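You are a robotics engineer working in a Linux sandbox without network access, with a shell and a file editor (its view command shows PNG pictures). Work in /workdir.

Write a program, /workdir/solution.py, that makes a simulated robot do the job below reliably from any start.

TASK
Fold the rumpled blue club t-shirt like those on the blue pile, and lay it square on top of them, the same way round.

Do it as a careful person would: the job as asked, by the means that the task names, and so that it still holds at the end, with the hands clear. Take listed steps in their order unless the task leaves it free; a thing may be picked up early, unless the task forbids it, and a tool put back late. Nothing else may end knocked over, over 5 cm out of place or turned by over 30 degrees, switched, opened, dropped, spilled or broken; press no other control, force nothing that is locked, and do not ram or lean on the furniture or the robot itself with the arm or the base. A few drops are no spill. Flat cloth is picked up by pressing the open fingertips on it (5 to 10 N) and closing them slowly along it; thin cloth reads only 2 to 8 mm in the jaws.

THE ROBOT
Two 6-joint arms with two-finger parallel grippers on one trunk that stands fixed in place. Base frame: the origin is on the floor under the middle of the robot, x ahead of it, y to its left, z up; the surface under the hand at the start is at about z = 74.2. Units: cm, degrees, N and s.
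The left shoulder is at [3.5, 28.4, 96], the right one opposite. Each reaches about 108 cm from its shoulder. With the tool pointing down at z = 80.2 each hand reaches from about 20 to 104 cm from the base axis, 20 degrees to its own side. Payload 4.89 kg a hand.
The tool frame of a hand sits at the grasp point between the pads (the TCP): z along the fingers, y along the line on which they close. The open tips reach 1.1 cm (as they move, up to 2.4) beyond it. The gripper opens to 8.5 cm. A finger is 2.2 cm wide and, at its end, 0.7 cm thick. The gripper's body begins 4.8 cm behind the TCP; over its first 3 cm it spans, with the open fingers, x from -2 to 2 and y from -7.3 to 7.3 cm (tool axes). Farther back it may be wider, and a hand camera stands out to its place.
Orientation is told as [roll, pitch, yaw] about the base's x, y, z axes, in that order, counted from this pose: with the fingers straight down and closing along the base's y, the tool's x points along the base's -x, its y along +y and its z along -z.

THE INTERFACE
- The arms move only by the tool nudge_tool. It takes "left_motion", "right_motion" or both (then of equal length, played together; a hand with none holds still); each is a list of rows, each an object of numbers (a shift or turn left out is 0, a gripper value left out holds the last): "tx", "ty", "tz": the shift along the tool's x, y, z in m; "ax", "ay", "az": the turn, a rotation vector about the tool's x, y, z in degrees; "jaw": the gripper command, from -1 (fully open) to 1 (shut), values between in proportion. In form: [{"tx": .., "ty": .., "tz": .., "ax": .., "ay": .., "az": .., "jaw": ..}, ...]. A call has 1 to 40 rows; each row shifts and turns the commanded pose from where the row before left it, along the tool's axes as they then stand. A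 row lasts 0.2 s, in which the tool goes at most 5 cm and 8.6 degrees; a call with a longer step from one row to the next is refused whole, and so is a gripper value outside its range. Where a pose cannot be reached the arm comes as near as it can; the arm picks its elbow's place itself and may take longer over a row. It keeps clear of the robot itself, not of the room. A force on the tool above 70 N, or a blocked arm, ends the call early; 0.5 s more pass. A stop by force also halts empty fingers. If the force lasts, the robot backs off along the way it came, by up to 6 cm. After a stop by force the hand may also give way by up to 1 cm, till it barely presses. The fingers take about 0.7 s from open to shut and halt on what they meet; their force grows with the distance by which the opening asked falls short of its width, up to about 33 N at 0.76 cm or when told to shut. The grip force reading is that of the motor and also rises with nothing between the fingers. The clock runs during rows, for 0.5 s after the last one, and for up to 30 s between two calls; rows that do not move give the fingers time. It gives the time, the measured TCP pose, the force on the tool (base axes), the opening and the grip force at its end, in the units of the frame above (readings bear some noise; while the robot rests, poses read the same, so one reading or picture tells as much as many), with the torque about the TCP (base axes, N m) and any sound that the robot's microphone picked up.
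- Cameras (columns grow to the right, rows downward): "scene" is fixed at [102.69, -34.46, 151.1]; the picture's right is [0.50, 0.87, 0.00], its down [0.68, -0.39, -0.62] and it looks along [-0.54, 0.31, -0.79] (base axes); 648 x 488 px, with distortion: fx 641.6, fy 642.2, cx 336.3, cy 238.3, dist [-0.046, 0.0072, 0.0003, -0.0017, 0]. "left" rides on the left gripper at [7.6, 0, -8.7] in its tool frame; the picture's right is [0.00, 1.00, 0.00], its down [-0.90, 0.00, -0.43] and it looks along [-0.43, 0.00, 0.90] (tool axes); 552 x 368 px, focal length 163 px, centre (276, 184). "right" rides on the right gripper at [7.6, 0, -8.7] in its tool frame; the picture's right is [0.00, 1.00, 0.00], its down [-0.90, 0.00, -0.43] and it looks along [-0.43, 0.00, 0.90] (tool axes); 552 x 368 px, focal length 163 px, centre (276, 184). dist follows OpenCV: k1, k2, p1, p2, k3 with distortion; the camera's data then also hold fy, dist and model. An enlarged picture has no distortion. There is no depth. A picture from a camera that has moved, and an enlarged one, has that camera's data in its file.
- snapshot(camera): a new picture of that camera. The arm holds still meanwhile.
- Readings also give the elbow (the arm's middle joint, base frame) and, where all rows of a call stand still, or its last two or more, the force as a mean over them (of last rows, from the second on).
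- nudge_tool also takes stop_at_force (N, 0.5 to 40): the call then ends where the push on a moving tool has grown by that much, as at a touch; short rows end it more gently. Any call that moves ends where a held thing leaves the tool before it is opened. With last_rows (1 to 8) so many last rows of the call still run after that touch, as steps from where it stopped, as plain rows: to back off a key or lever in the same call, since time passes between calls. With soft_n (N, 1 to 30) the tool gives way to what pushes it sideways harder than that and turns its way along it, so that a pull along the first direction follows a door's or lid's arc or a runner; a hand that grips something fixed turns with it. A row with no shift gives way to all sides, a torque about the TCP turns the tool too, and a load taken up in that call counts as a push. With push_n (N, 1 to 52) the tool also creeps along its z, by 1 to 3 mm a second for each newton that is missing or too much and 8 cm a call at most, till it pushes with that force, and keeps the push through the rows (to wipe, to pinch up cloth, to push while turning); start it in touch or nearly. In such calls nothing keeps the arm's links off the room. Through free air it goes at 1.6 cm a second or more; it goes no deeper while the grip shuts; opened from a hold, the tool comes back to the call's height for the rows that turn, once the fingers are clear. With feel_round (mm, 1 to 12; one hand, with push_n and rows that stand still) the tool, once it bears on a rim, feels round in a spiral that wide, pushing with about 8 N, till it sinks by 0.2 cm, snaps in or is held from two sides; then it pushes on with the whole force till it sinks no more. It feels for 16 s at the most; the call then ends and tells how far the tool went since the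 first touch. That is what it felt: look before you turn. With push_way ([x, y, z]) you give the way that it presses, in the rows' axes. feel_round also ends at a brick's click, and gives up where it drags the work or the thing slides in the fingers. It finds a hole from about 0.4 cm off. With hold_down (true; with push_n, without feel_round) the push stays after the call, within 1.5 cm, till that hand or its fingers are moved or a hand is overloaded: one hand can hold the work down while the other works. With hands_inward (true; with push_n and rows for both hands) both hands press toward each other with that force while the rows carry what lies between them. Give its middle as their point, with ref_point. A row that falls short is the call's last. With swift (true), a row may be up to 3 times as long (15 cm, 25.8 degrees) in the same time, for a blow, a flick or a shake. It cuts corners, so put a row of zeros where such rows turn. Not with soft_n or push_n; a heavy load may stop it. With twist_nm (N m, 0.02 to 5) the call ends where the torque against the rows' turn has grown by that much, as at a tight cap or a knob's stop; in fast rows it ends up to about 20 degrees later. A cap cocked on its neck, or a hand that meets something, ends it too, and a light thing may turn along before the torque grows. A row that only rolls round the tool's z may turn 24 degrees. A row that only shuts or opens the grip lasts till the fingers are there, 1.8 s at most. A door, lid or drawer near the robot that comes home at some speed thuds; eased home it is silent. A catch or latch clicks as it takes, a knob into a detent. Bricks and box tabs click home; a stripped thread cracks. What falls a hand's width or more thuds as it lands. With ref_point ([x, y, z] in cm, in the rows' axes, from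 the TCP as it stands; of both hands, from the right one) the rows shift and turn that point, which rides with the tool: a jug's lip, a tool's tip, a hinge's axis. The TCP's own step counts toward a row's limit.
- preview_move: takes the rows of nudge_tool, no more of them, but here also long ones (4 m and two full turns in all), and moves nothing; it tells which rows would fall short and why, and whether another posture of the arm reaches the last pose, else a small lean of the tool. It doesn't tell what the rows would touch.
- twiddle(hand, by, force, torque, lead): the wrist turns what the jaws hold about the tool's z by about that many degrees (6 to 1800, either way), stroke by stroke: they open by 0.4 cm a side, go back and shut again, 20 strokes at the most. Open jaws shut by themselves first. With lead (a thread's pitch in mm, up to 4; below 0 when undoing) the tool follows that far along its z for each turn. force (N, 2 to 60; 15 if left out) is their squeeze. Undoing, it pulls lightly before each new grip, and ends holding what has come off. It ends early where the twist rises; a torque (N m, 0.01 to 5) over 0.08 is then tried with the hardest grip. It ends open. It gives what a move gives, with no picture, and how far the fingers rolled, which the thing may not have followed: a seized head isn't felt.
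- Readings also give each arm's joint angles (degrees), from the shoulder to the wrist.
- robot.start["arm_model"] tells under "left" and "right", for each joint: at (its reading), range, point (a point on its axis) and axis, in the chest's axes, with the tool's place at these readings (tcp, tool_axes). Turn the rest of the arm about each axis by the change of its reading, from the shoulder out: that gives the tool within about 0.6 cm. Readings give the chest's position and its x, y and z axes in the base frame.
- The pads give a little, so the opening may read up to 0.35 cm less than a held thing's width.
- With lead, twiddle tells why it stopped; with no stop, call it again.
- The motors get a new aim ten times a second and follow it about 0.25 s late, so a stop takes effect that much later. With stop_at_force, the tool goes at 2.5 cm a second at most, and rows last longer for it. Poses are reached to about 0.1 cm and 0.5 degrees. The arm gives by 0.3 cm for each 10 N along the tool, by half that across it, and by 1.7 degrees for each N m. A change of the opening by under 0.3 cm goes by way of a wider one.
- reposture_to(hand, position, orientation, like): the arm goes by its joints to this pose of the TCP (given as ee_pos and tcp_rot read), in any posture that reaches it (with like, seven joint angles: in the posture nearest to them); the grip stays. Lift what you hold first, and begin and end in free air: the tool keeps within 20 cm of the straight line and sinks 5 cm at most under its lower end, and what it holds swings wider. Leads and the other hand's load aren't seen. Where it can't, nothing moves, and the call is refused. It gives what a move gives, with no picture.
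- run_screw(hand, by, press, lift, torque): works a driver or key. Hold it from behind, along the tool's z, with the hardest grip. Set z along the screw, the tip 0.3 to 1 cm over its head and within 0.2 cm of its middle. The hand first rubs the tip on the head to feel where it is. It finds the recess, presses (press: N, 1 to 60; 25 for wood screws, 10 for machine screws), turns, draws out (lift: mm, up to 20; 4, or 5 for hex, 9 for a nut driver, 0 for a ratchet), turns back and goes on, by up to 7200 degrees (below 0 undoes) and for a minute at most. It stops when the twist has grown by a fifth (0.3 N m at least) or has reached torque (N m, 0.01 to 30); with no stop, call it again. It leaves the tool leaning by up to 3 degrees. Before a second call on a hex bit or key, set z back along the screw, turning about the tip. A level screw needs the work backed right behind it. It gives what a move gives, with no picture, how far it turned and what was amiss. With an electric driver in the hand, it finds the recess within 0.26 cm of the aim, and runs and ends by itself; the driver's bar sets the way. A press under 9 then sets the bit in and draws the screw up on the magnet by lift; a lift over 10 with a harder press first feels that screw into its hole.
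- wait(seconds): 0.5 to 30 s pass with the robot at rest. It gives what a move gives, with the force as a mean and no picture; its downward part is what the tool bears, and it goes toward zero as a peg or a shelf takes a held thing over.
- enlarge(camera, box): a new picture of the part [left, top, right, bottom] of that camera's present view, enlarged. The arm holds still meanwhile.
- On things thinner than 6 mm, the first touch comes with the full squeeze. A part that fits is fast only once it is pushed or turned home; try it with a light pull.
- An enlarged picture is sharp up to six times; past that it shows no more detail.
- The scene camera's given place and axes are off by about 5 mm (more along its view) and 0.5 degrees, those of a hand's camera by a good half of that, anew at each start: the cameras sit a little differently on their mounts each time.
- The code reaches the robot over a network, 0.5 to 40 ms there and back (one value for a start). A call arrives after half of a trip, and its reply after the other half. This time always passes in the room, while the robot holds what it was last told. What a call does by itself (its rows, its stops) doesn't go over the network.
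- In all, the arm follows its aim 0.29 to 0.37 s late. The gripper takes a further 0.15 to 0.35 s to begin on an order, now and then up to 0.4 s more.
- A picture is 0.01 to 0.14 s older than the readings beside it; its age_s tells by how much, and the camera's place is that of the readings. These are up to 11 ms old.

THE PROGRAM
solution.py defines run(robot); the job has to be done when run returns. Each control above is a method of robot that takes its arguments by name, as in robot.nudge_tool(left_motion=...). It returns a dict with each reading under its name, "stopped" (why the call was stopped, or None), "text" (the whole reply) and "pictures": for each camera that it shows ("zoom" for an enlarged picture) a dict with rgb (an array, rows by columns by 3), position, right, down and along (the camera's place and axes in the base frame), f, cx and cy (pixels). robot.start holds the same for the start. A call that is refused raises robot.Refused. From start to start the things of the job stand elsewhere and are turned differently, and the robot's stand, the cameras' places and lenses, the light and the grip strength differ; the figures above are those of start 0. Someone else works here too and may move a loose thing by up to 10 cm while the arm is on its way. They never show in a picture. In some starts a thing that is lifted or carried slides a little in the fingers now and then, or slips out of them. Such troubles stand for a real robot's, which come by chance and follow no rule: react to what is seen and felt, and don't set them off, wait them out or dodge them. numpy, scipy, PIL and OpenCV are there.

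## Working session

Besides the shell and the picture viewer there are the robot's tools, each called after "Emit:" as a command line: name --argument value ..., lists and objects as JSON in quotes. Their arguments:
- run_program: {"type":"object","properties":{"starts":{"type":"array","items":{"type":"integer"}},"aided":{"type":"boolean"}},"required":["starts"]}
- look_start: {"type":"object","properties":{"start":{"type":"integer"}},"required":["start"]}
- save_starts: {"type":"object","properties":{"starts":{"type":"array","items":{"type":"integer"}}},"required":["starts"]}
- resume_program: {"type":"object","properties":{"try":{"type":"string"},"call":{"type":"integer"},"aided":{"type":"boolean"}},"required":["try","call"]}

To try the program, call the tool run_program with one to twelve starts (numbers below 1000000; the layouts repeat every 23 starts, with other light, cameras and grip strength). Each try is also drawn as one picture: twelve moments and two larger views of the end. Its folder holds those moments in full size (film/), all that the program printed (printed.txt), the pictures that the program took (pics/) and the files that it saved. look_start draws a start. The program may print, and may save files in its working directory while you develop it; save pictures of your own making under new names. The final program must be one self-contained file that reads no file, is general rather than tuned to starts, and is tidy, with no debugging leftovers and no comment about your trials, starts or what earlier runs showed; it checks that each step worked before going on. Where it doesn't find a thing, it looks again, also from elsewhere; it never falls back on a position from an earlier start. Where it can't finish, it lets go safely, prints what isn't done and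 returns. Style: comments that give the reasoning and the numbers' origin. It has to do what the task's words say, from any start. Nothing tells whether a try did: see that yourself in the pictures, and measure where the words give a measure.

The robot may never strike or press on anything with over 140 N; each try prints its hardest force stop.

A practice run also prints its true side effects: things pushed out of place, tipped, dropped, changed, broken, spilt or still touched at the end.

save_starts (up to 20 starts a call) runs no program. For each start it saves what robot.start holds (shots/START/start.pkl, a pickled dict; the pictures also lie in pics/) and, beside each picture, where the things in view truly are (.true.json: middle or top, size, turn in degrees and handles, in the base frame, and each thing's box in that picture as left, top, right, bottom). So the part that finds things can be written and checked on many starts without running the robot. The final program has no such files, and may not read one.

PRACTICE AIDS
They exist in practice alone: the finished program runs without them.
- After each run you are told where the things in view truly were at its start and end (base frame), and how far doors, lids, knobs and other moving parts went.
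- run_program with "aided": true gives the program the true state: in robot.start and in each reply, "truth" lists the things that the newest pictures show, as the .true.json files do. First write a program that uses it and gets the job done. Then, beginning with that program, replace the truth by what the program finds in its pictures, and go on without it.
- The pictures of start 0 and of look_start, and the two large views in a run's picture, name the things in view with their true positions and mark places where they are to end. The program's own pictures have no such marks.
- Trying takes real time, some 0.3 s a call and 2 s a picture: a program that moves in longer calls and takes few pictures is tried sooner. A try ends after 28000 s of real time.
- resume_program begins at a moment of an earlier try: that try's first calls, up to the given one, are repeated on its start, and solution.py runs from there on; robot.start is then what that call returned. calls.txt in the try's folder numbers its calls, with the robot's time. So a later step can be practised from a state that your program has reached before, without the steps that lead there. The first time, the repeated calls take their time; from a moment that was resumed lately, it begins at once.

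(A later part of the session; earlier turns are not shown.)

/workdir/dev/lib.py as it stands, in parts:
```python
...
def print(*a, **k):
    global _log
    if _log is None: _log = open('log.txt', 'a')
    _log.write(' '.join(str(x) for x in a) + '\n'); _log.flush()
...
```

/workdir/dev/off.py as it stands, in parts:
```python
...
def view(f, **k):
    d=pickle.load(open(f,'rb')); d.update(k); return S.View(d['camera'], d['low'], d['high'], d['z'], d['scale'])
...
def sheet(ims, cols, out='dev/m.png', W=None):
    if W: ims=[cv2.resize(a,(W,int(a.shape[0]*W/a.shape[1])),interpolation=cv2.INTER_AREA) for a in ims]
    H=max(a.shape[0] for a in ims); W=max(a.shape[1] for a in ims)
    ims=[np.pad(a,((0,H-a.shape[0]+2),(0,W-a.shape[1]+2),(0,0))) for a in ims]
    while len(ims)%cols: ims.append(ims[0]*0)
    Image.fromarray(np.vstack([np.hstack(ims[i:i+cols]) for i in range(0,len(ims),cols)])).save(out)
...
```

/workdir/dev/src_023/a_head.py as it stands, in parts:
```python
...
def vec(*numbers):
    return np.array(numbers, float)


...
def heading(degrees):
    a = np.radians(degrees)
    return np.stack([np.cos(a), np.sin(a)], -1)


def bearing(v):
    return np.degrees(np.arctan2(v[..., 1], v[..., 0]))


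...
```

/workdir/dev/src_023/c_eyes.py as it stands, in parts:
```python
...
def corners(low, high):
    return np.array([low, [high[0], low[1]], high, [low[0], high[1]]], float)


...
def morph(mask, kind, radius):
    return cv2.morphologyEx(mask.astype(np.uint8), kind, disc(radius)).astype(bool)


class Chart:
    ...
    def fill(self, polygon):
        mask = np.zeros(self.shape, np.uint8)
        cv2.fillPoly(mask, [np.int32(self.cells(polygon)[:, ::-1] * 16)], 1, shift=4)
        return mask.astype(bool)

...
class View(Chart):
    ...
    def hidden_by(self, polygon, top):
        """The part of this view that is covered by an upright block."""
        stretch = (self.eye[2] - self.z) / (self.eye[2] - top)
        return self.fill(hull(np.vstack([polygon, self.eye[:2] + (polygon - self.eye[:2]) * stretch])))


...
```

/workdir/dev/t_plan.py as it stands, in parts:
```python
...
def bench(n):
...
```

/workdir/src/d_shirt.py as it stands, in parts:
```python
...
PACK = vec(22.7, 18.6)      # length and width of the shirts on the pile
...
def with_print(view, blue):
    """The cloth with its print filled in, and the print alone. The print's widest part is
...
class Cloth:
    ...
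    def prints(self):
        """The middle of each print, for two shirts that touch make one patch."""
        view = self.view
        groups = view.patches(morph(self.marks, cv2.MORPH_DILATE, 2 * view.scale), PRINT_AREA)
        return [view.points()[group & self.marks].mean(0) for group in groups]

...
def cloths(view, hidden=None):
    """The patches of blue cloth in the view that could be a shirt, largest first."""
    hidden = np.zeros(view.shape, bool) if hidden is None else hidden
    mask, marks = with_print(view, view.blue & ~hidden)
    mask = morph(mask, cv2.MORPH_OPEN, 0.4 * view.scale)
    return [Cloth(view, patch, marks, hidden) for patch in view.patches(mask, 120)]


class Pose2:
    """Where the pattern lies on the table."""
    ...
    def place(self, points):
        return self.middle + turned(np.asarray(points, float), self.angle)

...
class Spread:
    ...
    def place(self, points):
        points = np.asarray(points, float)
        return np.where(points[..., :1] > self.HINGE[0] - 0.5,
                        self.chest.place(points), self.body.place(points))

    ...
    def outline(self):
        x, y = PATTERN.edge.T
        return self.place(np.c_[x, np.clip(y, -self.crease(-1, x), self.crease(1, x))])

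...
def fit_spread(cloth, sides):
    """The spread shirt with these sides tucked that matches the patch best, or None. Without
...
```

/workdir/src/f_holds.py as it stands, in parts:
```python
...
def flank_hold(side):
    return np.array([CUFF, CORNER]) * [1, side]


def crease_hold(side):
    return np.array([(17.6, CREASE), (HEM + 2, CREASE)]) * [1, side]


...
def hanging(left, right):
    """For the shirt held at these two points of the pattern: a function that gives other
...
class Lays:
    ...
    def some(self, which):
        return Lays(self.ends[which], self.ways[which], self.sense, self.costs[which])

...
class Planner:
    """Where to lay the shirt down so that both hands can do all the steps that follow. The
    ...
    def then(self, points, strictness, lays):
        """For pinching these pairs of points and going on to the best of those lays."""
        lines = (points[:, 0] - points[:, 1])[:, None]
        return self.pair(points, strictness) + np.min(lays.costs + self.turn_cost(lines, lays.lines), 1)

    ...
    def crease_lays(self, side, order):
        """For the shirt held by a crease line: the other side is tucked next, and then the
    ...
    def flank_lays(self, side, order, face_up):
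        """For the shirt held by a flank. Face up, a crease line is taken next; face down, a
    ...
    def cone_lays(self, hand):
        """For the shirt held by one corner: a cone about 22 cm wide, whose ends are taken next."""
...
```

```bash
cd /workdir; for s in 4 22 68 9; do echo "== $s"; grep -E "^(STEP (crease|tuck|draw|stack)|  halving|  option (draw|stack)|MISHAP|pile|STATE)" runs/fake_start$s/log.txt | tail -32 | cut -c1-170; done
```

```text
== 4
STATE 13 A995 P104 U0.04 x0.2 p0.4 b0 [8.7 7.9] neat
STEP tuck left [4.9, -3.3, 74.4, -91.2, -0.2, -10.0] right [4.1, -41.1, 74.2, -91.2, -0.0, -0.0]
pile [12.8, 10.1] -0.4 0.5
STATE 15 A728 P104 U0.04 x0.2 p-0.0 b-0 [8.7 7.4] [8.5 8.8] neat
pile [12.8, 10.5] 0.2 0.4
  halving [211.7] (np.int64(-8), 1) [47.3]
STATE 16 A728 P104 U0.04 x0.2 p-0.0 b-0 [8.7 7.4] [8.5 8.8] neat
STEP crease left [19.8, -3.7, 74.8, 90.0, 0.0, -30.0] right [19.8, -41.8, 74.2, -90.0, 0.0, -0.0]
pile [12.8, 10.4] -0.7 0.4
STATE 18 A969 P105 U0.05 x0.3 p0.4 b0 [7.5 6.7] neat
STEP tuck left [5.4, -2.8, 74.4, -91.2, -0.2, -10.0] right [4.7, -40.4, 74.2, -91.2, -0.0, -0.0]
pile [12.8, 10.3] 0.1 0.4
STATE 20 A705 P105 U0.06 x0.2 p-0.0 b0 [7.5 6.5] [9.1 9.3] neat
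pile [12.8, 10.5] 0.4 0.4
  halving [202.2] (np.int64(-8), 1) [51.0]
STATE 21 A705 P105 U0.06 x0.2 p-0.0 b0 [7.5 6.5] [9.1 9.3] neat
STEP crease left [6.5, -2.7, 74.4, -91.2, -0.2, -10.0] right [5.7, -40.7, 74.2, -91.2, -0.0, -0.0]
pile [12.9, 10.0] -0.2 0.5
STATE 23 A1075 P107 U0.08 x0.3 p0.2 b0 [7.9 7.9] neat
STEP tuck left [20.6, -3.9, 74.8, 95.6, 2.9, -29.9] right [33.9, -38.9, 74.2, -69.4, 0.0, -0.0]
pile [12.8, 10.1] -0.1 0.4
STATE 25 A722 P105 U0.06 x0.3 p0.3 b0 [8.8 7.9] [8.  8.3] neat
pile [12.8, 10.3] 0.7 0.4
  halving [295.4] (np.int64(-18), 1) [40.7]
  option draw [[18.5, -3.2], [6.9, -7.6]] -18 4.2
STEP draw left [18.6, -3.9, 74.7, 95.4, 2.4, -24.9] right [7.3, -7.4, 74.4, 20.4, 9.4, 3.5]
STATE 27 A523 P106 U0.05 x0.2 p0.3 b0 [8.8 7.9] [8.  8.3] neat
  option stack [[17.0, -7.6], [10.6, -10.0]] 42.7
  option stack [[17.5, -7.4], [10.1, -10.2]] 39.8
  option stack [[18.0, -7.2], [9.7, -10.3]] 38.9
  option stack [[18.5, -7.0], [9.1, -10.5]] 38.0
STEP stack left [18.6, -7.7, 74.8, 95.5, 3.4, -34.8] right [9.6, -10.3, 74.5, 20.5, 14.0, 5.3]
== 22
STATE 7 A531 P0
pile [12.6, 10.2] 0.1 0.4
STATE 9 A971 P21 D1.76 x6.1 p3.4 b1 
STATE 9 A971 P21 fold 0.07+0.1 up1 D1.76 x6.1 p3.4 b1 
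pile [12.5, 10.5] -1.0 0.4
STATE 11 A1128 P106 U0.24 x1.1 p0.6 b7 
STATE 11 A1128 P106 fold 0.07+0.0 up1 U0.24 x1.1 p0.6 b7 
STEP crease left [16.6, -3.1, 74.6, -77.1, 4.4, -19.5] right [15.0, -39.7, 74.2, -92.1, -0.0, -0.0]
pile [12.5, 10.3] -1.3 0.4
STATE 13 A924 P105 U0.06 x0.3 p0.3 b0 [7.8 6.5] neat
STEP tuck left [4.0, -2.6, 74.3, -91.5, -0.1, -5.0] right [3.0, -39.9, 74.2, -91.5, -0.0, -0.0]
pile [12.6, 10.2] 0.1 0.4
STATE 15 A703 P105 U0.07 x0.2 p0.1 b-0 [8.3 5.8] [ 8.5 10. ] neat
pile [12.6, 10.5] -0.0 0.4
  halving [183.1] (np.int64(-12), 1) [58.3]
STATE 16 A703 P105 U0.07 x0.2 p0.1 b-0 [8.3 5.8] [ 8.5 10. ] neat
STEP crease left [5.0, -2.5, 74.3, -91.2, -0.1, -5.0] right [4.2, -40.3, 74.2, -91.2, -0.0, -0.0]
pile [12.6, 9.9] -0.3 0.6
STATE 18 A1073 P106 U0.08 x0.3 p0.2 b0 [7.7 8.1] neat
STEP tuck left [20.7, -3.8, 74.8, 95.3, 2.8, -29.9] right [33.8, -38.9, 74.2, -69.7, 0.0, -0.0]
pile [12.6, 10.2] -0.1 0.5
STATE 20 A722 P106 U0.06 x0.3 p0.3 b-0 [8.9 7.9] [7.9 8.3] neat
pile [12.6, 10.3] 0.6 0.4
  halving [295.9] (np.int64(-18), 1) [40.0]
  option draw [[18.6, -3.1], [6.9, -7.4]] -18 4.2
STEP draw left [18.6, -3.8, 74.7, 95.2, 2.3, -24.9] right [7.3, -7.2, 74.4, 20.2, 9.4, 3.4]
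STATE 22 A519 P105 U0.05 x0.2 p0.3 b-0 [8.9 7.9] [7.9 8.3] neat
  option stack [[17.1, -7.5], [10.6, -9.9]] 41.9
  option stack [[17.6, -7.3], [10.2, -10.0]] 39.8
  option stack [[18.1, -7.1], [9.7, -10.2]] 38.9
  option stack [[18.6, -6.9], [9.1, -10.4]] 38.7
STEP stack left [18.7, -7.6, 74.9, 95.2, 3.6, -39.8] right [9.6, -10.2, 74.5, 20.2, 14.1, 5.2]
== 68
pile [12.4, 10.8] -0.3 0.2
pile [12.6, 10.1] -0.1 0.4
STATE 5 A265 P0
STATE 5 A265 P0
pile [12.6, 10.2] 0.1 0.4
STATE 7 A527 P0
STATE 7 A527 P0
pile [12.6, 10.2] 0.0 0.4
STATE 9 A937 P0
STATE 9 A937 P0 fold 0.07+0.0 up0
pile [12.6, 10.2] 1.4 0.5
STATE 11 A1392 P106 U0.18 x1.2 p0.1 b-1 
STATE 11 A1392 P106 fold 0.07+0.0 up1 U0.18 x1.2 p0.1 b-1 
STEP crease left [15.0, -2.4, 74.5, -77.5, 3.2, -14.6] right [39.8, -29.0, 74.2, -47.5, 0.0, -0.0]
pile [12.6, 9.9] 0.0 0.7
STATE 13 A1076 P107 U0.07 x0.2 p0.2 b-0 [8.8 7.7] neat
STEP tuck left [3.6, -7.8, 74.5, -86.4, 0.9, -15.0] right [15.8, -43.7, 74.2, -71.4, 0.0, -0.0]
pile [12.6, 9.9] -0.1 0.6
STATE 15 A733 P105 U0.06 x0.3 p0.3 b-0 [8.8 7.4] [8.4 8.9] neat
pile [12.6, 10.3] 0.5 0.4
  halving [249.0] (np.int64(-16), 1) [45.4]
STATE 16 A733 P105 U0.06 x0.3 p0.3 b-0 [8.8 7.4] [8.4 8.9] neat
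STEP crease left [17.8, -3.0, 74.6, -70.0, 6.8, -18.8] right [30.9, -38.7, 74.2, -70.0, 0.0, -0.0]
pile [12.5, 10.4] -1.0 0.5
STATE 18 A902 P104 U0.05 x0.3 p0.0 b-0 [7.6 6.1] neat
STEP tuck left [5.4, -2.6, 74.4, -91.6, -0.3, -10.0] right [4.5, -37.4, 74.2, -91.6, -0.0, -0.0]
pile [12.6, 10.2] 0.3 0.4
STATE 20 A663 P106 U0.06 x0.2 p-0.0 b0 [7.8 6.1] [9.  9.5] neat
pile [12.4, 10.9] -0.0 0.2
pile [12.4, 10.9] -0.0 0.2
== 9
pile [12.8, 10.0] -0.6 0.5
STATE 8 A527 P0
STATE 8 A527 P0
pile [12.7, 10.1] -0.1 0.5
STATE 10 A986 P25 D1.38 x4.7 p21.0 b15 
STATE 10 A986 P25 fold 0.07+0.0 up1
pile [12.6, 10.1] -2.8 0.7
STATE 12 A1135 P107 U0.25 x0.9 p0.4 b5 
STATE 12 A1135 P107 fold 0.31+0.0 up1 U0.25 x0.9 p0.4 b5 
STEP crease left [15.6, -2.9, 74.2, -91.9, -0.0, -0.0] right [14.4, -42.2, 74.5, -91.9, -0.5, -15.0]
pile [12.7, 10.1] -0.1 0.5
STATE 14 A977 P107 U0.04 x0.2 p0.3 b0 [8.2 6.4] neat
STEP tuck left [5.6, -3.6, 74.2, -91.8, -0.0, -0.0] right [4.4, -41.9, 74.2, -91.8, -0.0, -0.0]
pile [12.7, 10.1] -0.2 0.5
STATE 16 A707 P105 U0.05 x0.2 p0.3 b0 [8.1 6.2] [8.8 9.3]
STATE 16 A707 P105 U0.05 x0.2 p0.3 b0 [8.1 6.2] [8.8 9.3]
STEP crease left [6.6, -3.8, 74.2, -91.9, -0.0, -0.0] right [5.4, -42.6, 74.2, -91.9, -0.0, -0.0]
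pile [12.7, 10.1] -0.1 0.5
STATE 18 A1056 P105 U0.07 x0.3 p0.4 b1 [7.7 7.5] neat
STEP tuck left [16.1, -3.4, 74.2, -89.4, 0.0, -0.0] right [16.6, -41.9, 74.5, -74.4, 4.0, -14.4]
pile [12.7, 10.1] -0.1 0.5
STATE 20 A716 P103 U0.06 x0.3 p-0.0 b-0 [9.  8.3] [7.8 7.6] neat
pile [12.8, 10.5] -0.9 0.4
  halving [8.8] (np.int64(-8), 1) [8.7]
  option draw [[14.2, -2.6], [1.8, -2.7]] -8 1.8
STEP draw left [13.9, -2.9, 74.4, -134.5, -7.0, -7.1] right [2.1, -2.4, 74.4, 30.5, 8.6, 5.1]
STATE 22 A636 P104 U0.07 x0.2 p-0.0 b-0 [9.  8.3] [7.8 7.6] neat
  option stack [[11.5, -16.4], [4.7, -16.5]] 8.5
  option stack [[12.0, -16.4], [4.2, -16.5]] 4.8
  option stack [[12.5, -16.4], [3.7, -16.5]] 4.5
  option stack [[13.1, -16.4], [3.1, -16.5]] 3.2
STEP stack left [10.9, -16.4, 74.5, -179.6, -15.0, -0.1] right [5.4, -16.5, 74.8, 0.4, 35.0, 0.2]
```

```bash
cd /workdir && cat > dev/t_b.py <<'EOF'
import sys; sys.path.insert(0,'/workdir/dev')
from t_plan import *
so=list(itertools.product((1,-1),repeat=2))
for n in map(int,sys.argv[1:]):
    P=S.Planner(bench(n)); print('layout',n)
    def collar(l,hang): q=l.place(hang(np.array([(0,0.),(1,0)]))); return round(S.bearing(q[1]-q[0]))
    for s,k in so:
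        L=P.crease_lays(s,k); hang,_=S.hanging(*S.crease_hold(s)[::k])
        print(f' crease {s:2d},{k:2d}',' | '.join(f'{L.costs[i]:.0f} @{L.ends[i]} way {S.bearing(L.ways[i]):.0f} collar {collar(L.some(i),hang)}' for i in np.argsort(L.costs)[:3]))
    for s,k in so:
        L=P.flank_lays(s,k,True); hang,_=S.hanging(*S.flank_hold(s)[::k])
        for i in np.argsort(L.costs)[:4]:
            l=L.some(np.array([i])); place=lambda p:l.place(hang(p))
            nxt={q:float(P.then(place(S.crease_hold(q[0])[::q[1]]),S.STRICT,P.crease_lays(*q))[0]) for q in so}
            print(f' flank up {s:2d},{k:2d} {L.costs[i]:.0f} @{L.ends[i]} way {S.bearing(L.ways[i]):.0f} collar {collar(L.some(i),hang)}',{q:round(c) for q,c in nxt.items()})
    for s,k in so:
        L=P.flank_lays(s,k,False); hang,_=S.hanging(*S.flank_hold(s)[::k])
        print(f' flank down {s:2d},{k:2d}',' | '.join(f'{L.costs[i]:.0f} @{L.ends[i]} way {S.bearing(L.ways[i]):.0f} collar {collar(L.some(i),hang)}' for i in np.argsort(L.costs)[:3]))
EOF
python3 dev/t_b.py 22 2; grep -E "option|STEP" runs/fake_start4/log.txt | cut -c1-200 | head -40
```

```text
layout 22
 crease  1, 1 34 @[  1.5 -22.5] way 180 collar 90 | 34 @[  6.  -25.5] way -170 collar 100 | 41 @[ 13.5 -27. ] way -160 collar 110
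 crease  1,-1 51 @[ 27.  -22.5] way 20 collar -70 | 52 @[ 21.  -22.5] way 0 collar -90 | 53 @[ 22.5 -21. ] way 10 collar -80
 crease -1, 1 23 @[ 21. -24.] way 0 collar 90 | 28 @[ 22.5 -24. ] way 10 collar 100 | 39 @[ 27. -21.] way 20 collar 110
 crease -1,-1 57 @[  6.  -25.5] way -170 collar -80 | 57 @[ 13.5 -27. ] way -160 collar -70 | 62 @[  1.5 -22.5] way 180 collar -90
 flank up  1, 1 49 @[ 10.5 -28.5] way -150 collar 108 {(1, 1): 35, (1, -1): 761, (-1, 1): 26, (-1, -1): 894}
 flank up  1, 1 50 @[  6. -27.] way -160 collar 98 {(1, 1): 35, (1, -1): 675, (-1, 1): 26, (-1, -1): 898}
 flank up  1, 1 62 @[  1.5 -24. ] way -170 collar 88 {(1, 1): 49, (1, -1): 545, (-1, 1): 28, (-1, -1): 817}
 flank up  1, 1 71 @[  7.5 -31.5] way -140 collar 118 {(1, 1): 35, (1, -1): 766, (-1, 1): 137, (-1, -1): 866}
 flank up  1,-1 62 @[ 27. -18.] way 10 collar -92 {(1, 1): 687, (1, -1): 53, (-1, 1): 457, (-1, -1): 60}
 flank up  1,-1 67 @[ 22.5 -21. ] way 0 collar -102 {(1, 1): 613, (1, -1): 54, (-1, 1): 453, (-1, -1): 164}
 flank up  1,-1 67 @[ 28.5 -16.5] way 20 collar -82 {(1, 1): 767, (1, -1): 53, (-1, 1): 607, (-1, -1): 58}
 flank up  1,-1 81 @[ 28.5 -15. ] way 30 collar -72 {(1, 1): 802, (1, -1): 52, (-1, 1): 750, (-1, -1): 65}
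 flank up -1, 1 40 @[ 24. -21.] way 10 collar 112 {(1, 1): 139, (1, -1): 879, (-1, 1): 24, (-1, -1): 665}
 flank up -1, 1 44 @[ 30. -18.] way 20 collar 122 {(1, 1): 69, (1, -1): 865, (-1, 1): 24, (-1, -1): 714}
 flank up -1, 1 46 @[ 19.5 -24. ] way 0 collar 102 {(1, 1): 203, (1, -1): 903, (-1, 1): 24, (-1, -1): 645}
 flank up -1, 1 56 @[ 13.5 -25.5] way -10 collar 92 {(1, 1): 436, (1, -1): 1082, (-1, 1): 23, (-1, -1): 557}
 flank up -1,-1 76 @[  4.5 -31.5] way -150 collar -48 {(1, 1): 724, (1, -1): 52, (-1, 1): 912, (-1, -1): 62}
 flank up -1,-1 79 @[  3. -30.] way -160 collar -58 {(1, 1): 854, (1, -1): 52, (-1, 1): 929, (-1, -1): 59}
 flank up -1,-1 88 @[  7.5 -31.5] way -140 collar -38 {(1, 1): 574, (1, -1): 54, (-1, 1): 838, (-1, -1): 63}
 flank up -1,-1 89 @[  1.5 -22.5] way -170 collar -68 {(1, 1): 840, (1, -1): 171, (-1, 1): 668, (-1, -1): 57}
 flank down  1, 1 77 @[ 24. -21.] way 10 collar 112 | 81 @[ 33.  -16.5] way 20 collar 122 | 83 @[ 19.5 -22.5] way 0 collar 102
 flank down  1,-1 107 @[  4.5 -21. ] way -170 collar -68 | 113 @[  6.  -25.5] way -160 collar -58 | 116 @[  9. -27.] way -150 collar -48
 flank down -1, 1 71 @[  9.  -28.5] way -150 collar 108 | 79 @[  6.  -28.5] way -160 collar 98 | 93 @[ 12. -27.] way -140 collar 118
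 flank down -1,-1 88 @[ 36. -15.] way 20 collar -82 | 98 @[ 28.5 -18. ] way 10 collar -92 | 103 @[ 21. -21.] way 0 collar -102
layout 2
 crease  1, 1 28 @[  6.  -25.5] way -170 collar 100 | 29 @[  0. -24.] way 180 collar 90 | 33 @[ 12. -27.] way -160 collar 110
 crease  1,-1 36 @[ 27.  -22.5] way 20 collar -70 | 37 @[ 21.  -22.5] way 10 collar -80 | 39 @[ 21.  -22.5] way 0 collar -90
 crease -1, 1 17 @[ 19.5 -27. ] way 0 collar 90 | 20 @[ 22.5 -24. ] way 10 collar 100 | 27 @[ 27.  -22.5] way 20 collar 110
 crease -1,-1 42 @[  6.  -25.5] way -170 collar -80 | 46 @[ 12. -27.] way -160 collar -70 | 47 @[  1.5 -22.5] way 180 collar -90
 flank up  1, 1 33 @[  4.5 -33. ] way -150 collar 108 {(1, 1): 28, (1, -1): 710, (-1, 1): 19, (-1, -1): 833}
 flank up  1, 1 40 @[  7.5 -34.5] way -140 collar 118 {(1, 1): 29, (1, -1): 761, (-1, 1): 20, (-1, -1): 779}
 flank up  1, 1 40 @[  3. -30.] way -160 collar 98 {(1, 1): 28, (1, -1): 615, (-1, 1): 20, (-1, -1): 844}
 flank up  1, 1 49 @[  0.  -25.5] way -170 collar 88 {(1, 1): 28, (1, -1): 441, (-1, 1): 21, (-1, -1): 732}
 flank up  1,-1 43 @[ 28.5 -19.5] way 10 collar -92 {(1, 1): 652, (1, -1): 39, (-1, 1): 397, (-1, -1): 42}
 flank up  1,-1 44 @[ 33.  -16.5] way 20 collar -82 {(1, 1): 748, (1, -1): 39, (-1, 1): 534, (-1, -1): 43}
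 flank up  1,-1 47 @[ 24. -21.] way 0 collar -102 {(1, 1): 512, (1, -1): 39, (-1, 1): 323, (-1, -1): 122}
 flank up  1,-1 52 @[ 30. -15.] way 30 collar -72 {(1, 1): 731, (1, -1): 38, (-1, 1): 629, (-1, -1): 44}
 flank up -1, 1 26 @[ 27. -21.] way 10 collar 112 {(1, 1): 80, (1, -1): 640, (-1, 1): 18, (-1, -1): 608}
 flank up -1, 1 27 @[ 31.5 -18. ] way 20 collar 122 {(1, 1): 46, (1, -1): 719, (-1, 1): 18, (-1, -1): 651}
 flank up -1, 1 32 @[ 21. -24.] way 0 collar 102 {(1, 1): 151, (1, -1): 623, (-1, 1): 18, (-1, -1): 546}
 flank up -1, 1 37 @[ 31.5 -15. ] way 30 collar 132 {(1, 1): 52, (1, -1): 769, (-1, 1): 18, (-1, -1): 596}
 flank up -1,-1 51 @[  4.5 -33. ] way -150 collar -48 {(1, 1): 707, (1, -1): 38, (-1, 1): 856, (-1, -1): 47}
 flank up -1,-1 52 @[  7.5 -33. ] way -140 collar -38 {(1, 1): 565, (1, -1): 37, (-1, 1): 796, (-1, -1): 47}
 flank up -1,-1 58 @[  3. -30.] way -160 collar -58 {(1, 1): 769, (1, -1): 38, (-1, 1): 800, (-1, -1): 44}
 flank up -1,-1 63 @[  9. -33.] way -130 collar -28 {(1, 1): 402, (1, -1): 37, (-1, 1): 696, (-1, -1): 52}
 flank down  1, 1 54 @[ 27. -21.] way 10 collar 112 | 55 @[ 31.5 -18. ] way 20 collar 122 | 60 @[ 21. -24.] way 0 collar 102
 flank down  1,-1 82 @[  4.5 -34.5] way -150 collar -48 | 85 @[  4.5 -27. ] way -160 collar -58 | 86 @[  3. -21.] way -170 collar -68
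 flank down -1, 1 54 @[ 10.5 -30. ] way -150 collar 108 | 61 @[  6.  -28.5] way -160 collar 98 | 65 @[ 10.5 -31.5] way -140 collar 118
 flank down -1,-1 60 @[ 36. -15.] way 20 collar -82 | 68 @[ 28.5 -19.5] way 10 collar -92 | 72 @[ 34.5 -15. ] way 30 collar -72
STEP corner right [40.9, -4.2, 74.2, -15.0, 0.0, -0.0]
  option ends [[5.5, -3.2], [4.6, -40.6]] own -53.3 lay 5.9 [9.0, -28.5] -160.0 turn 21.5 estimate 0.4 strain 1.5
STEP ends left [5.5, -3.6, 74.4, -91.5, -0.3, -10.0] right [4.6, -40.6, 74.2, -91.5, -0.0, -0.0]
  option flank [[36.4, -30.7], [17.6, -3.3]] own 25.0 lay 40.1 [24.0, -21.0] 10.0 turn 155.4 estimate 15.0 strain inf
  option flank [[36.4, -30.7], [17.6, -3.3]] own 25.0 lay 46.6 [19.5, -24.0] 0.0 turn 145.4 estimate 15.0 strain inf
  option flank [[17.6, -3.3], [36.4, -30.7]] own 25.0 lay 75.9 [4.5, -31.5] -150.0 turn -4.6 estimate 1.5 strain 5.3
  option flank [[17.6, -3.3], [36.4, -30.7]] own 25.0 lay 78.4 [3.0, -30.0] -160.0 turn -14.6 estimate 1.5 strain 6.2
STEP flank left [17.6, -4.0, 74.7, 94.6, 2.0, -24.9] right [36.4, -30.7, 74.2, -55.4, 0.0, -0.0]
  option crease [[26.8, -41.6], [0.5, -13.3]] own 0.0 lay 23.2 [19.5, -24.0] 0.0 turn 137.1 estimate 15.0 strain inf
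  option crease [[12.1, -2.5], [38.9, -30.1]] own 0.0 lay 50.5 [27.0, -22.5] 20.0 turn -24.2 estimate 1.0 strain 5.3
  option crease [[12.1, -2.5], [38.9, -30.1]] own 0.0 lay 51.9 [21.0, -22.5] 0.0 turn -44.2 estimate 1.0 strain 1.6
STEP crease left [12.4, -3.0, 74.5, -60.8, 7.3, -13.1] right [38.9, -30.1, 74.2, -45.8, 0.0, -0.0]
  option tuck [[4.1, -41.1], [4.9, -2.9]] 0.5
STEP tuck left [4.9, -3.3, 74.4, -91.2, -0.2, -10.0] right [4.1, -41.1, 74.2, -91.2, -0.0, -0.0]
  option crease [[19.8, -3.0], [19.8, -41.8]] own 0.0 lay 50.5 [27.0, -22.5] 20.0 turn 20.0 estimate 2.2 strain 7.7
  option crease [[19.8, -3.0], [19.8, -41.8]] own 0.0 lay 51.9 [21.0, -22.5] 0.0 turn -0.0 estimate 2.2 strain 3.7
STEP crease left [19.8, -3.7, 74.8, 90.0, 0.0, -30.0] right [19.8, -41.8, 74.2, -90.0, 0.0, -0.0]
  option tuck [[4.7, -40.4], [5.5, -2.4]] 0.5
STEP tuck left [5.4, -2.8, 74.4, -91.2, -0.2, -10.0] right [4.7, -40.4, 74.2, -91.2, -0.0, -0.0]
  option crease [[5.7, -40.7], [6.5, -2.3]] own 0.0 lay 23.2 [19.5, -24.0] 0.0 turn -178.8 estimate 15.0 strain inf
  option crease [[6.5, -2.3], [5.7, -40.7]] own 0.0 lay 56.2 [6.0, -25.5] -170.0 turn 11.2 estimate 0.4 strain 2.6
  option crease [[6.5, -2.3], [5.7, -40.7]] own 0.0 lay 56.0 [12.0, -27.0] -160.0 turn 21.2 estimate 0.4 strain 2.2
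STEP crease left [6.5, -2.7, 74.4, -91.2, -0.2, -10.0] right [5.7, -40.7, 74.2, -91.2, -0.0, -0.0]
  option tuck [[33.9, -38.9], [20.5, -3.2]] 4.0
STEP tuck left [20.6, -3.9, 74.8, 95.6, 2.9, -29.9] right [33.9, -38.9, 74.2, -69.4, 0.0, -0.0]
  option draw [[18.5, -3.2], [6.9, -7.6]] -18 4.2
STEP draw left [18.6, -3.9, 74.7, 95.4, 2.4, -24.9] right [7.3, -7.4, 74.4, 20.4, 9.4, 3.5]
  option stack [[17.0, -7.6], [10.6, -10.0]] 42.7
  option stack [[17.5, -7.4], [10.1, -10.2]] 39.8
  option stack [[18.0, -7.2], [9.7, -10.3]] 38.9
  option stack [[18.5, -7.0], [9.1, -10.5]] 38.0
STEP stack left [18.6, -7.7, 74.8, 95.5, 3.4, -34.8] right [9.6, -10.3, 74.5, 20.5, 14.0, 5.3]
```

```bash
cd /workdir && tail -22 runs/fake_start68/log.txt | cut -c1-150; cat > dev/t_c.py <<'EOF'
import sys; sys.path.insert(0,'/workdir/dev')
from t_plan import *
for n in map(int,sys.argv[1:]):
    P=S.Planner(bench(n))
    o={k:round(min(P.crease_lays(s,k).costs.min() for s in (1,-1))) for k in (1,-1)}
    out=[]
    for h in S.HANDS:
        L=P.cone_lays(h); side=np.sign(L.ways@S.heading(P.left))
        for sg in (1,-1):
            m=np.flatnonzero(side==sg)
            if len(m): i=m[np.argmin(L.costs[m])]; out.append(f'{h[0]}{"L" if sg>0 else "R"} {L.costs[i]:.1f}@{L.ends[i]}>{S.bearing(L.ways[i]):.0f}')
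    print(n,o,' '.join(out),flush=True)
EOF
(python3 dev/t_c.py 0 1 2 3 4 5 6 7 8 9 10 11 > /tmp/c1.txt &); python3 dev/t_c.py 12 13 14 15 16 17 18 19 20 21 22 > /tmp/c2.txt; sleep 15; cat /tmp/c1.txt /tmp/c2.txt
```

```text
   [ 175.8 real    13] n=2    | l [5.4, -2.6, 76.4, -91.6, -0.3, -10.0] err 0.0 F [0.0, 0.0, 0.0] w0.4 g0 | r [4.5, -37.4, 76.2, -91.6, -0.0, 0.0] err
   [ 179.1 real    13] n=14    | l [4.9, -2.4, 75.4, -91.6, 3.9, -9.2] err 0.0 F [0.0, 0.0, 0.0] w0.4 g0 | r [4.0, -37.2, 75.4, -91.6, -0.0, 0.0] err 
   [ 180.6 real    13] n=5    | l [3.4, -2.4, 83.4, -91.6, -6.1, -7.9] err 0.0 F [0.0, 0.0, 0.0] w3.5 g0 | r [2.5, -37.1, 83.4, -91.6, -0.0, 0.0] err 
   [ 186.3 real    13] n=26    | l [0.6, 97.4, 108.0, -0.0, 0.0, 0.0] err 0.0 F [0.0, 0.0, 0.0] w3.5 g0 | r [19.4, 10.3, 103.4, 0.0, -4.0, -0.0] err 0
view 19 eye [12.6, 10.3, 115.0]
pile [12.6, 10.2] 0.3 0.4
   [ 188.4 real    13] n=8    | l [0.6, 97.4, 108.0, 0.0, 0.0, 0.0] err 0.0 F [0.0, 0.0, 0.0] w3.5 g0 | r [12.6, -19.1, 105.6, 0.0, -4.0, -0.0] err 0.
view 20 eye [5.8, -19.1, 117.2]
STATE 20 A663 P106 U0.06 x0.2 p-0.0 b0 [7.8 6.1] [9.  9.5] neat
   [ 190.5 real    13] n=8    | l [0.6, 97.4, 108.0, 0.0, 0.0, 0.0] err 0.0 F [0.0, 0.0, 0.0] w3.5 g0 | r [19.4, 10.3, 103.4, 0.0, -4.0, -0.0] err 0.0
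view 21 eye [12.6, 10.3, 115.0]
   [ 193.4 real    13] n=12    | l [0.6, 97.4, 108.0, 0.0, 0.0, 0.0] err 0.0 F [0.0, 0.0, 0.0] w3.5 g0 | r [28.0, -20.9, 131.7, 0.0, 1.7, 0.0] err 0.0
view 22 eye [20.1, -20.9, 142.5]
pile [12.4, 10.9] -0.0 0.2
   [ 196.3 real    14] n=12    | l [0.6, 97.4, 108.0, 0.0, 0.0, 0.0] err 0.0 F [0.0, 0.0, 0.0] w3.5 g0 | r [19.2, 10.9, 103.4, 0.0, -4.0, -0.0] err 0.
view 23 eye [12.4, 10.9, 115.0]
   [ 199.2 real    14] n=12    | l [0.6, 97.4, 108.0, 0.0, 0.0, 0.0] err 0.0 F [0.0, 0.0, 0.0] w3.5 g0 | r [28.1, -20.9, 131.7, 0.0, 1.7, 0.0] err 0.0
view 24 eye [20.1, -20.9, 142.5]
pile [12.4, 10.9] -0.0 0.2
   [ 202.1 real    14] n=12    | l [0.6, 97.4, 108.0, 0.0, 0.0, 0.0] err 0.0 F [0.0, 0.0, 0.0] w3.5 g0 | r [19.2, 10.9, 103.4, 0.0, -4.0, -0.0] err 0.
view 25 eye [12.4, 10.9, 115.0]
   [ 204.2 real    14] n=8    | l [0.6, 97.4, 108.0, 0.0, 0.0, 0.0] err 0.0 F [0.0, 0.0, 0.0] w3.5 g0 | r [0.6, -14.6, 108.0, 0.0, 0.0, -0.0] err 0.0 
0 {1: 6, -1: 3} lL 2.9@[45.  9.]>40 lR 3.7@[ 21. -24.]>-120 rL 0.0@[21. -6.]>90 rR 0.0@[ 15.  -52.5]>-90
1 {1: 3, -1: 4} lL 1.2@[46.5  7.5]>40 lR 1.9@[  9.  -31.5]>-130 rL 0.1@[45.  9.]>50 rR 0.2@[  6. -51.]>-120
2 {1: 17, -1: 36} lL 35.5@[46.5 15. ]>40 lR 35.9@[ 15.  -13.5]>-130 rL 0.4@[ 6. -3.]>100 rR 0.9@[  9. -51.]>-90
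3 {1: 4, -1: 4} lL 0.6@[51.  3.]>30 lR 0.3@[  9.  -25.5]>-140 rL 0.1@[39. -3.]>50 rR 0.3@[  7.5 -52.5]>-110
4 {1: 23, -1: 51} lL 45.2@[45. 15.]>40 lR 57.6@[  9. -15.]>-140 rL 0.7@[ 6. -3.]>100 rR 1.4@[  9. -51.]>-90
5 {1: 6, -1: 7} lL 0.6@[48.  16.5]>50 lR 0.9@[ 13.5 -27. ]>-130 rL 0.2@[39.   4.5]>50 rR 0.4@[  6.  -52.5]>-110
6 {1: 17, -1: 32} lL 25.6@[48.  13.5]>40 lR 42.1@[ 12.  -16.5]>-140 rL 0.1@[ 9. -3.]>90 rR 0.5@[  9. -51.]>-90
7 {1: 6, -1: 3} lL 0.4@[42. 12.]>60 lR 0.5@[ 18.  -34.5]>-120 rL 0.0@[27.  -7.5]>90 rR 0.0@[ 34.5 -52.5]>-90
8 {1: 4, -1: 4} lL 0.4@[48.  16.5]>50 lR 1.2@[ 27. -27.]>-110 rL 0.1@[39.   4.5]>50 rR 0.3@[  7.5 -52.5]>-110
9 {1: 12, -1: 10} lL 1.6@[49.5  4.5]>30 lR 0.8@[  9. -24.]>-140 rL 1.0@[39.  6.]>50 rR 1.1@[  6.  -52.5]>-100
10 {1: 4, -1: 1} lL 0.4@[42.  13.5]>60 lR 0.3@[ 21. -33.]>-120 rL 0.0@[22.5 -9. ]>90 rR 0.0@[ 27.  -52.5]>-90
11 {1: 4, -1: 1} lL 0.4@[42.  13.5]>60 lR 0.3@[ 21.  -31.5]>-120 rL 0.0@[13.5 -9. ]>90 rR 0.0@[ 10.5 -52.5]>-90
12 {1: 3, -1: 4} lL 1.2@[46.5  7.5]>40 lR 1.1@[  7.5 -22.5]>-140 rL 0.1@[42. -3.]>50 rR 0.1@[ 10.5 -33. ]>-130
13 {1: 2, -1: 1} lL 0.2@[39. 15.]>80 lR 0.0@[  9. -51.]>-90 rL 0.0@[27.  -4.5]>90 rR 0.0@[ 28.5 -52.5]>-90
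14 {1: 3, -1: 4} lL 0.1@[51.  10.5]>40 lR 0.4@[ 13.5 -27. ]>-130 rL 0.2@[39.   4.5]>50 rR 0.2@[  6. -51.]>-120
15 {1: 12, -1: 10} lL 0.7@[51.  3.]>30 lR 0.4@[  9.  -25.5]>-140 rL 1.0@[39.  6.]>50 rR 1.1@[  6.  -52.5]>-100
16 {1: 6, -1: 3} lL 0.3@[43.5 19.5]>70 lR 0.4@[ 21. -30.]>-120 rL 0.0@[18.  -4.5]>90 rR 0.0@[ 16.5 -52.5]>-90
17 {1: 13, -1: 10} lL 0.5@[51. 12.]>40 lR 0.5@[  9. -24.]>-140 rL 1.0@[39.  6.]>50 rR 1.1@[  6.  -52.5]>-100
18 {1: 6, -1: 3} lL 0.4@[42.  13.5]>60 lR 0.4@[ 21.  -31.5]>-120 rL 0.0@[27.  -4.5]>90 rR 0.0@[ 13.5 -52.5]>-90
19 {1: 2, -1: 3} lL 0.1@[52.5 10.5]>40 lR 0.1@[ 15.  -28.5]>-130 rL 0.2@[31.5 -4.5]>60 rR 0.2@[  6. -51.]>-120
20 {1: 4, -1: 4} lL 0.4@[49.5 16.5]>50 lR 0.8@[ 13.5 -27. ]>-130 rL 0.1@[39.   4.5]>50 rR 0.3@[  7.5 -52.5]>-110
21 {1: 6, -1: 7} lL 1.4@[46.5  9. ]>40 lR 1.0@[ 13.5 -27. ]>-130 rL 0.2@[39.   4.5]>50 rR 0.4@[  6.  -52.5]>-110
22 {1: 23, -1: 51} lL 50.0@[45.  16.5]>40 lR 66.2@[  6. -12.]>-150 rL 0.7@[ 6. -3.]>100 rR 1.4@[  9. -51.]>-90
```

```bash
cd /workdir && python3 -c "
import cv2,numpy as np
ims=[cv2.imread(f'runs/fake_start68/{n}.png') for n in ('v19','s20','v21')]
h=400; ims=[cv2.resize(i,(int(i.shape[1]*h/i.shape[0]),h)) for i in ims]
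cv2.imwrite('dev/m.png',np.hstack(ims))"; cat dev/off.py
```

```text
import sys, os, glob, pickle, re, json, numpy as np, cv2
sys.path.insert(0,'/workdir'); os.chdir('/workdir')
import solution as S
from PIL import Image
S.dev=lambda *a: None
def view(f, **k):
    d=pickle.load(open(f,'rb')); d.update(k); return S.View(d['camera'], d['low'], d['high'], d['z'], d['scale'])
def px(v,p): c=v.cells(np.atleast_2d(p)); return np.int32(np.round(np.c_[v.shape[1]-1-c[:,1], v.shape[0]-1-c[:,0]]))
def img(v): return np.ascontiguousarray(v.rgb[::-1,::-1])
def sheet(ims, cols, out='dev/m.png', W=None):
    if W: ims=[cv2.resize(a,(W,int(a.shape[0]*W/a.shape[1])),interpolation=cv2.INTER_AREA) for a in ims]
    H=max(a.shape[0] for a in ims); W=max(a.shape[1] for a in ims)
    ims=[np.pad(a,((0,H-a.shape[0]+2),(0,W-a.shape[1]+2),(0,0))) for a in ims]
    while len(ims)%cols: ims.append(ims[0]*0)
    Image.fromarray(np.vstack([np.hstack(ims[i:i+cols]) for i in range(0,len(ims),cols)])).save(out)
def label(im,t,row=0):
    cv2.putText(im,t,(3,13+14*row),0,0.42,(0,0,0),3);cv2.putText(im,t,(3,13+14*row),0,0.42,(255,255,255),1)
def draw_fold(im, v, f):
    E=S.PATTERN.edge; top=(f.beyond(E)>0)==f.flap_on_top
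    for q,t in zip(px(v,f.where(E)),top): cv2.circle(im,tuple(q),1,(255,255,0) if t else (255,60,60),-1)
    for p,c in (((S.NECK,0),(255,0,255)),((S.HEM,S.FLANK),(0,255,255)),((S.HEM,-S.FLANK),(0,255,255))): cv2.circle(im,tuple(px(v,f.where(np.array(p,float)))[0]),4,c,1)
```

View /workdir/dev/m.png

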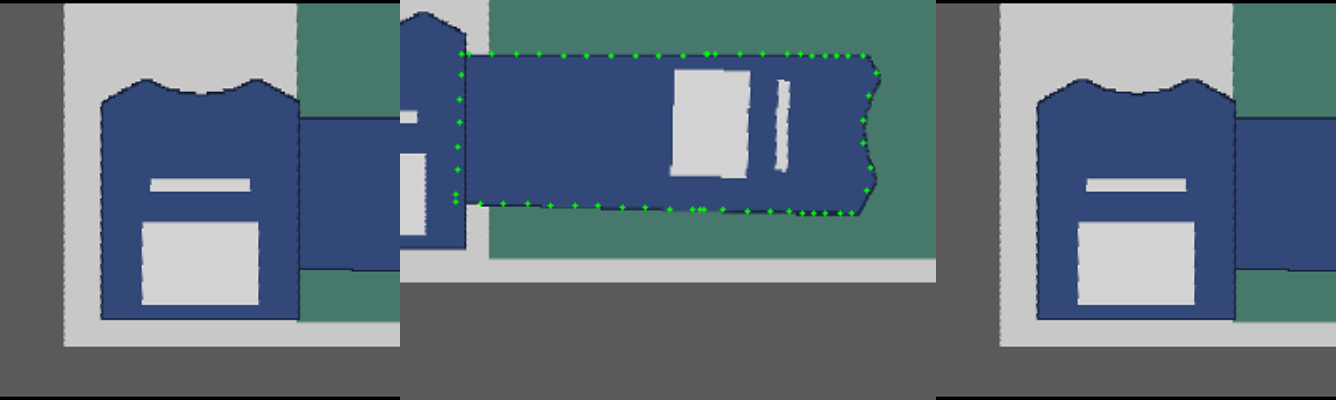

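```bash
cd /workdir && cat > /tmp/d.py <<'EOF'
import sys; sys.path.insert(0,'/workdir/dev')
from off import *
v=view('runs/fake_start68/v20.pkl'); pile=S.Pose2(0.3,np.array([12.6,10.2])-S.PACK_MIDDLE)
po=pile.place(S.corners(S.vec(S.NECK-S.PACK[0],-S.PACK[1]/2)-1,S.vec(S.NECK,S.PACK[1]/2)+1))
c=S.cloths(v,v.hidden_by(po,S.PILE_TOP))[0]; sp=S.fit_spread(c,(1,-1)); loose=sp.outline(); print(loose.max(0),loose.min(0),sp.p.round(1))
w=view('runs/fake_start68/v21.pkl'); sh=(w.eye[2]-w.z)/(w.eye[2]-S.TABLE)
hid=S.morph(w.fill(w.eye[:2]+(loose-w.eye[:2])*sh),cv2.MORPH_DILATE,1.2*w.scale)
m,marks=S.with_print(w,w.blue&~hid)
sheet([np.dstack([a[::-1,::-1]*np.uint8(255)]*3) for a in (hid,w.blue&~hid,m,marks)],4)
for cl in S.cloths(w,hid): print(cl.area,cl.print_area,cl.prints())
EOF
python3 /tmp/d.py
```

```text
[21.06151471  3.20829484] [  4.30077763 -41.10855122] [267.8  14.2 -19.    0.   -0.   -0.    7.8   6.1   9.1   9.5]
285.1111111111111 13.38888888888889 []
```

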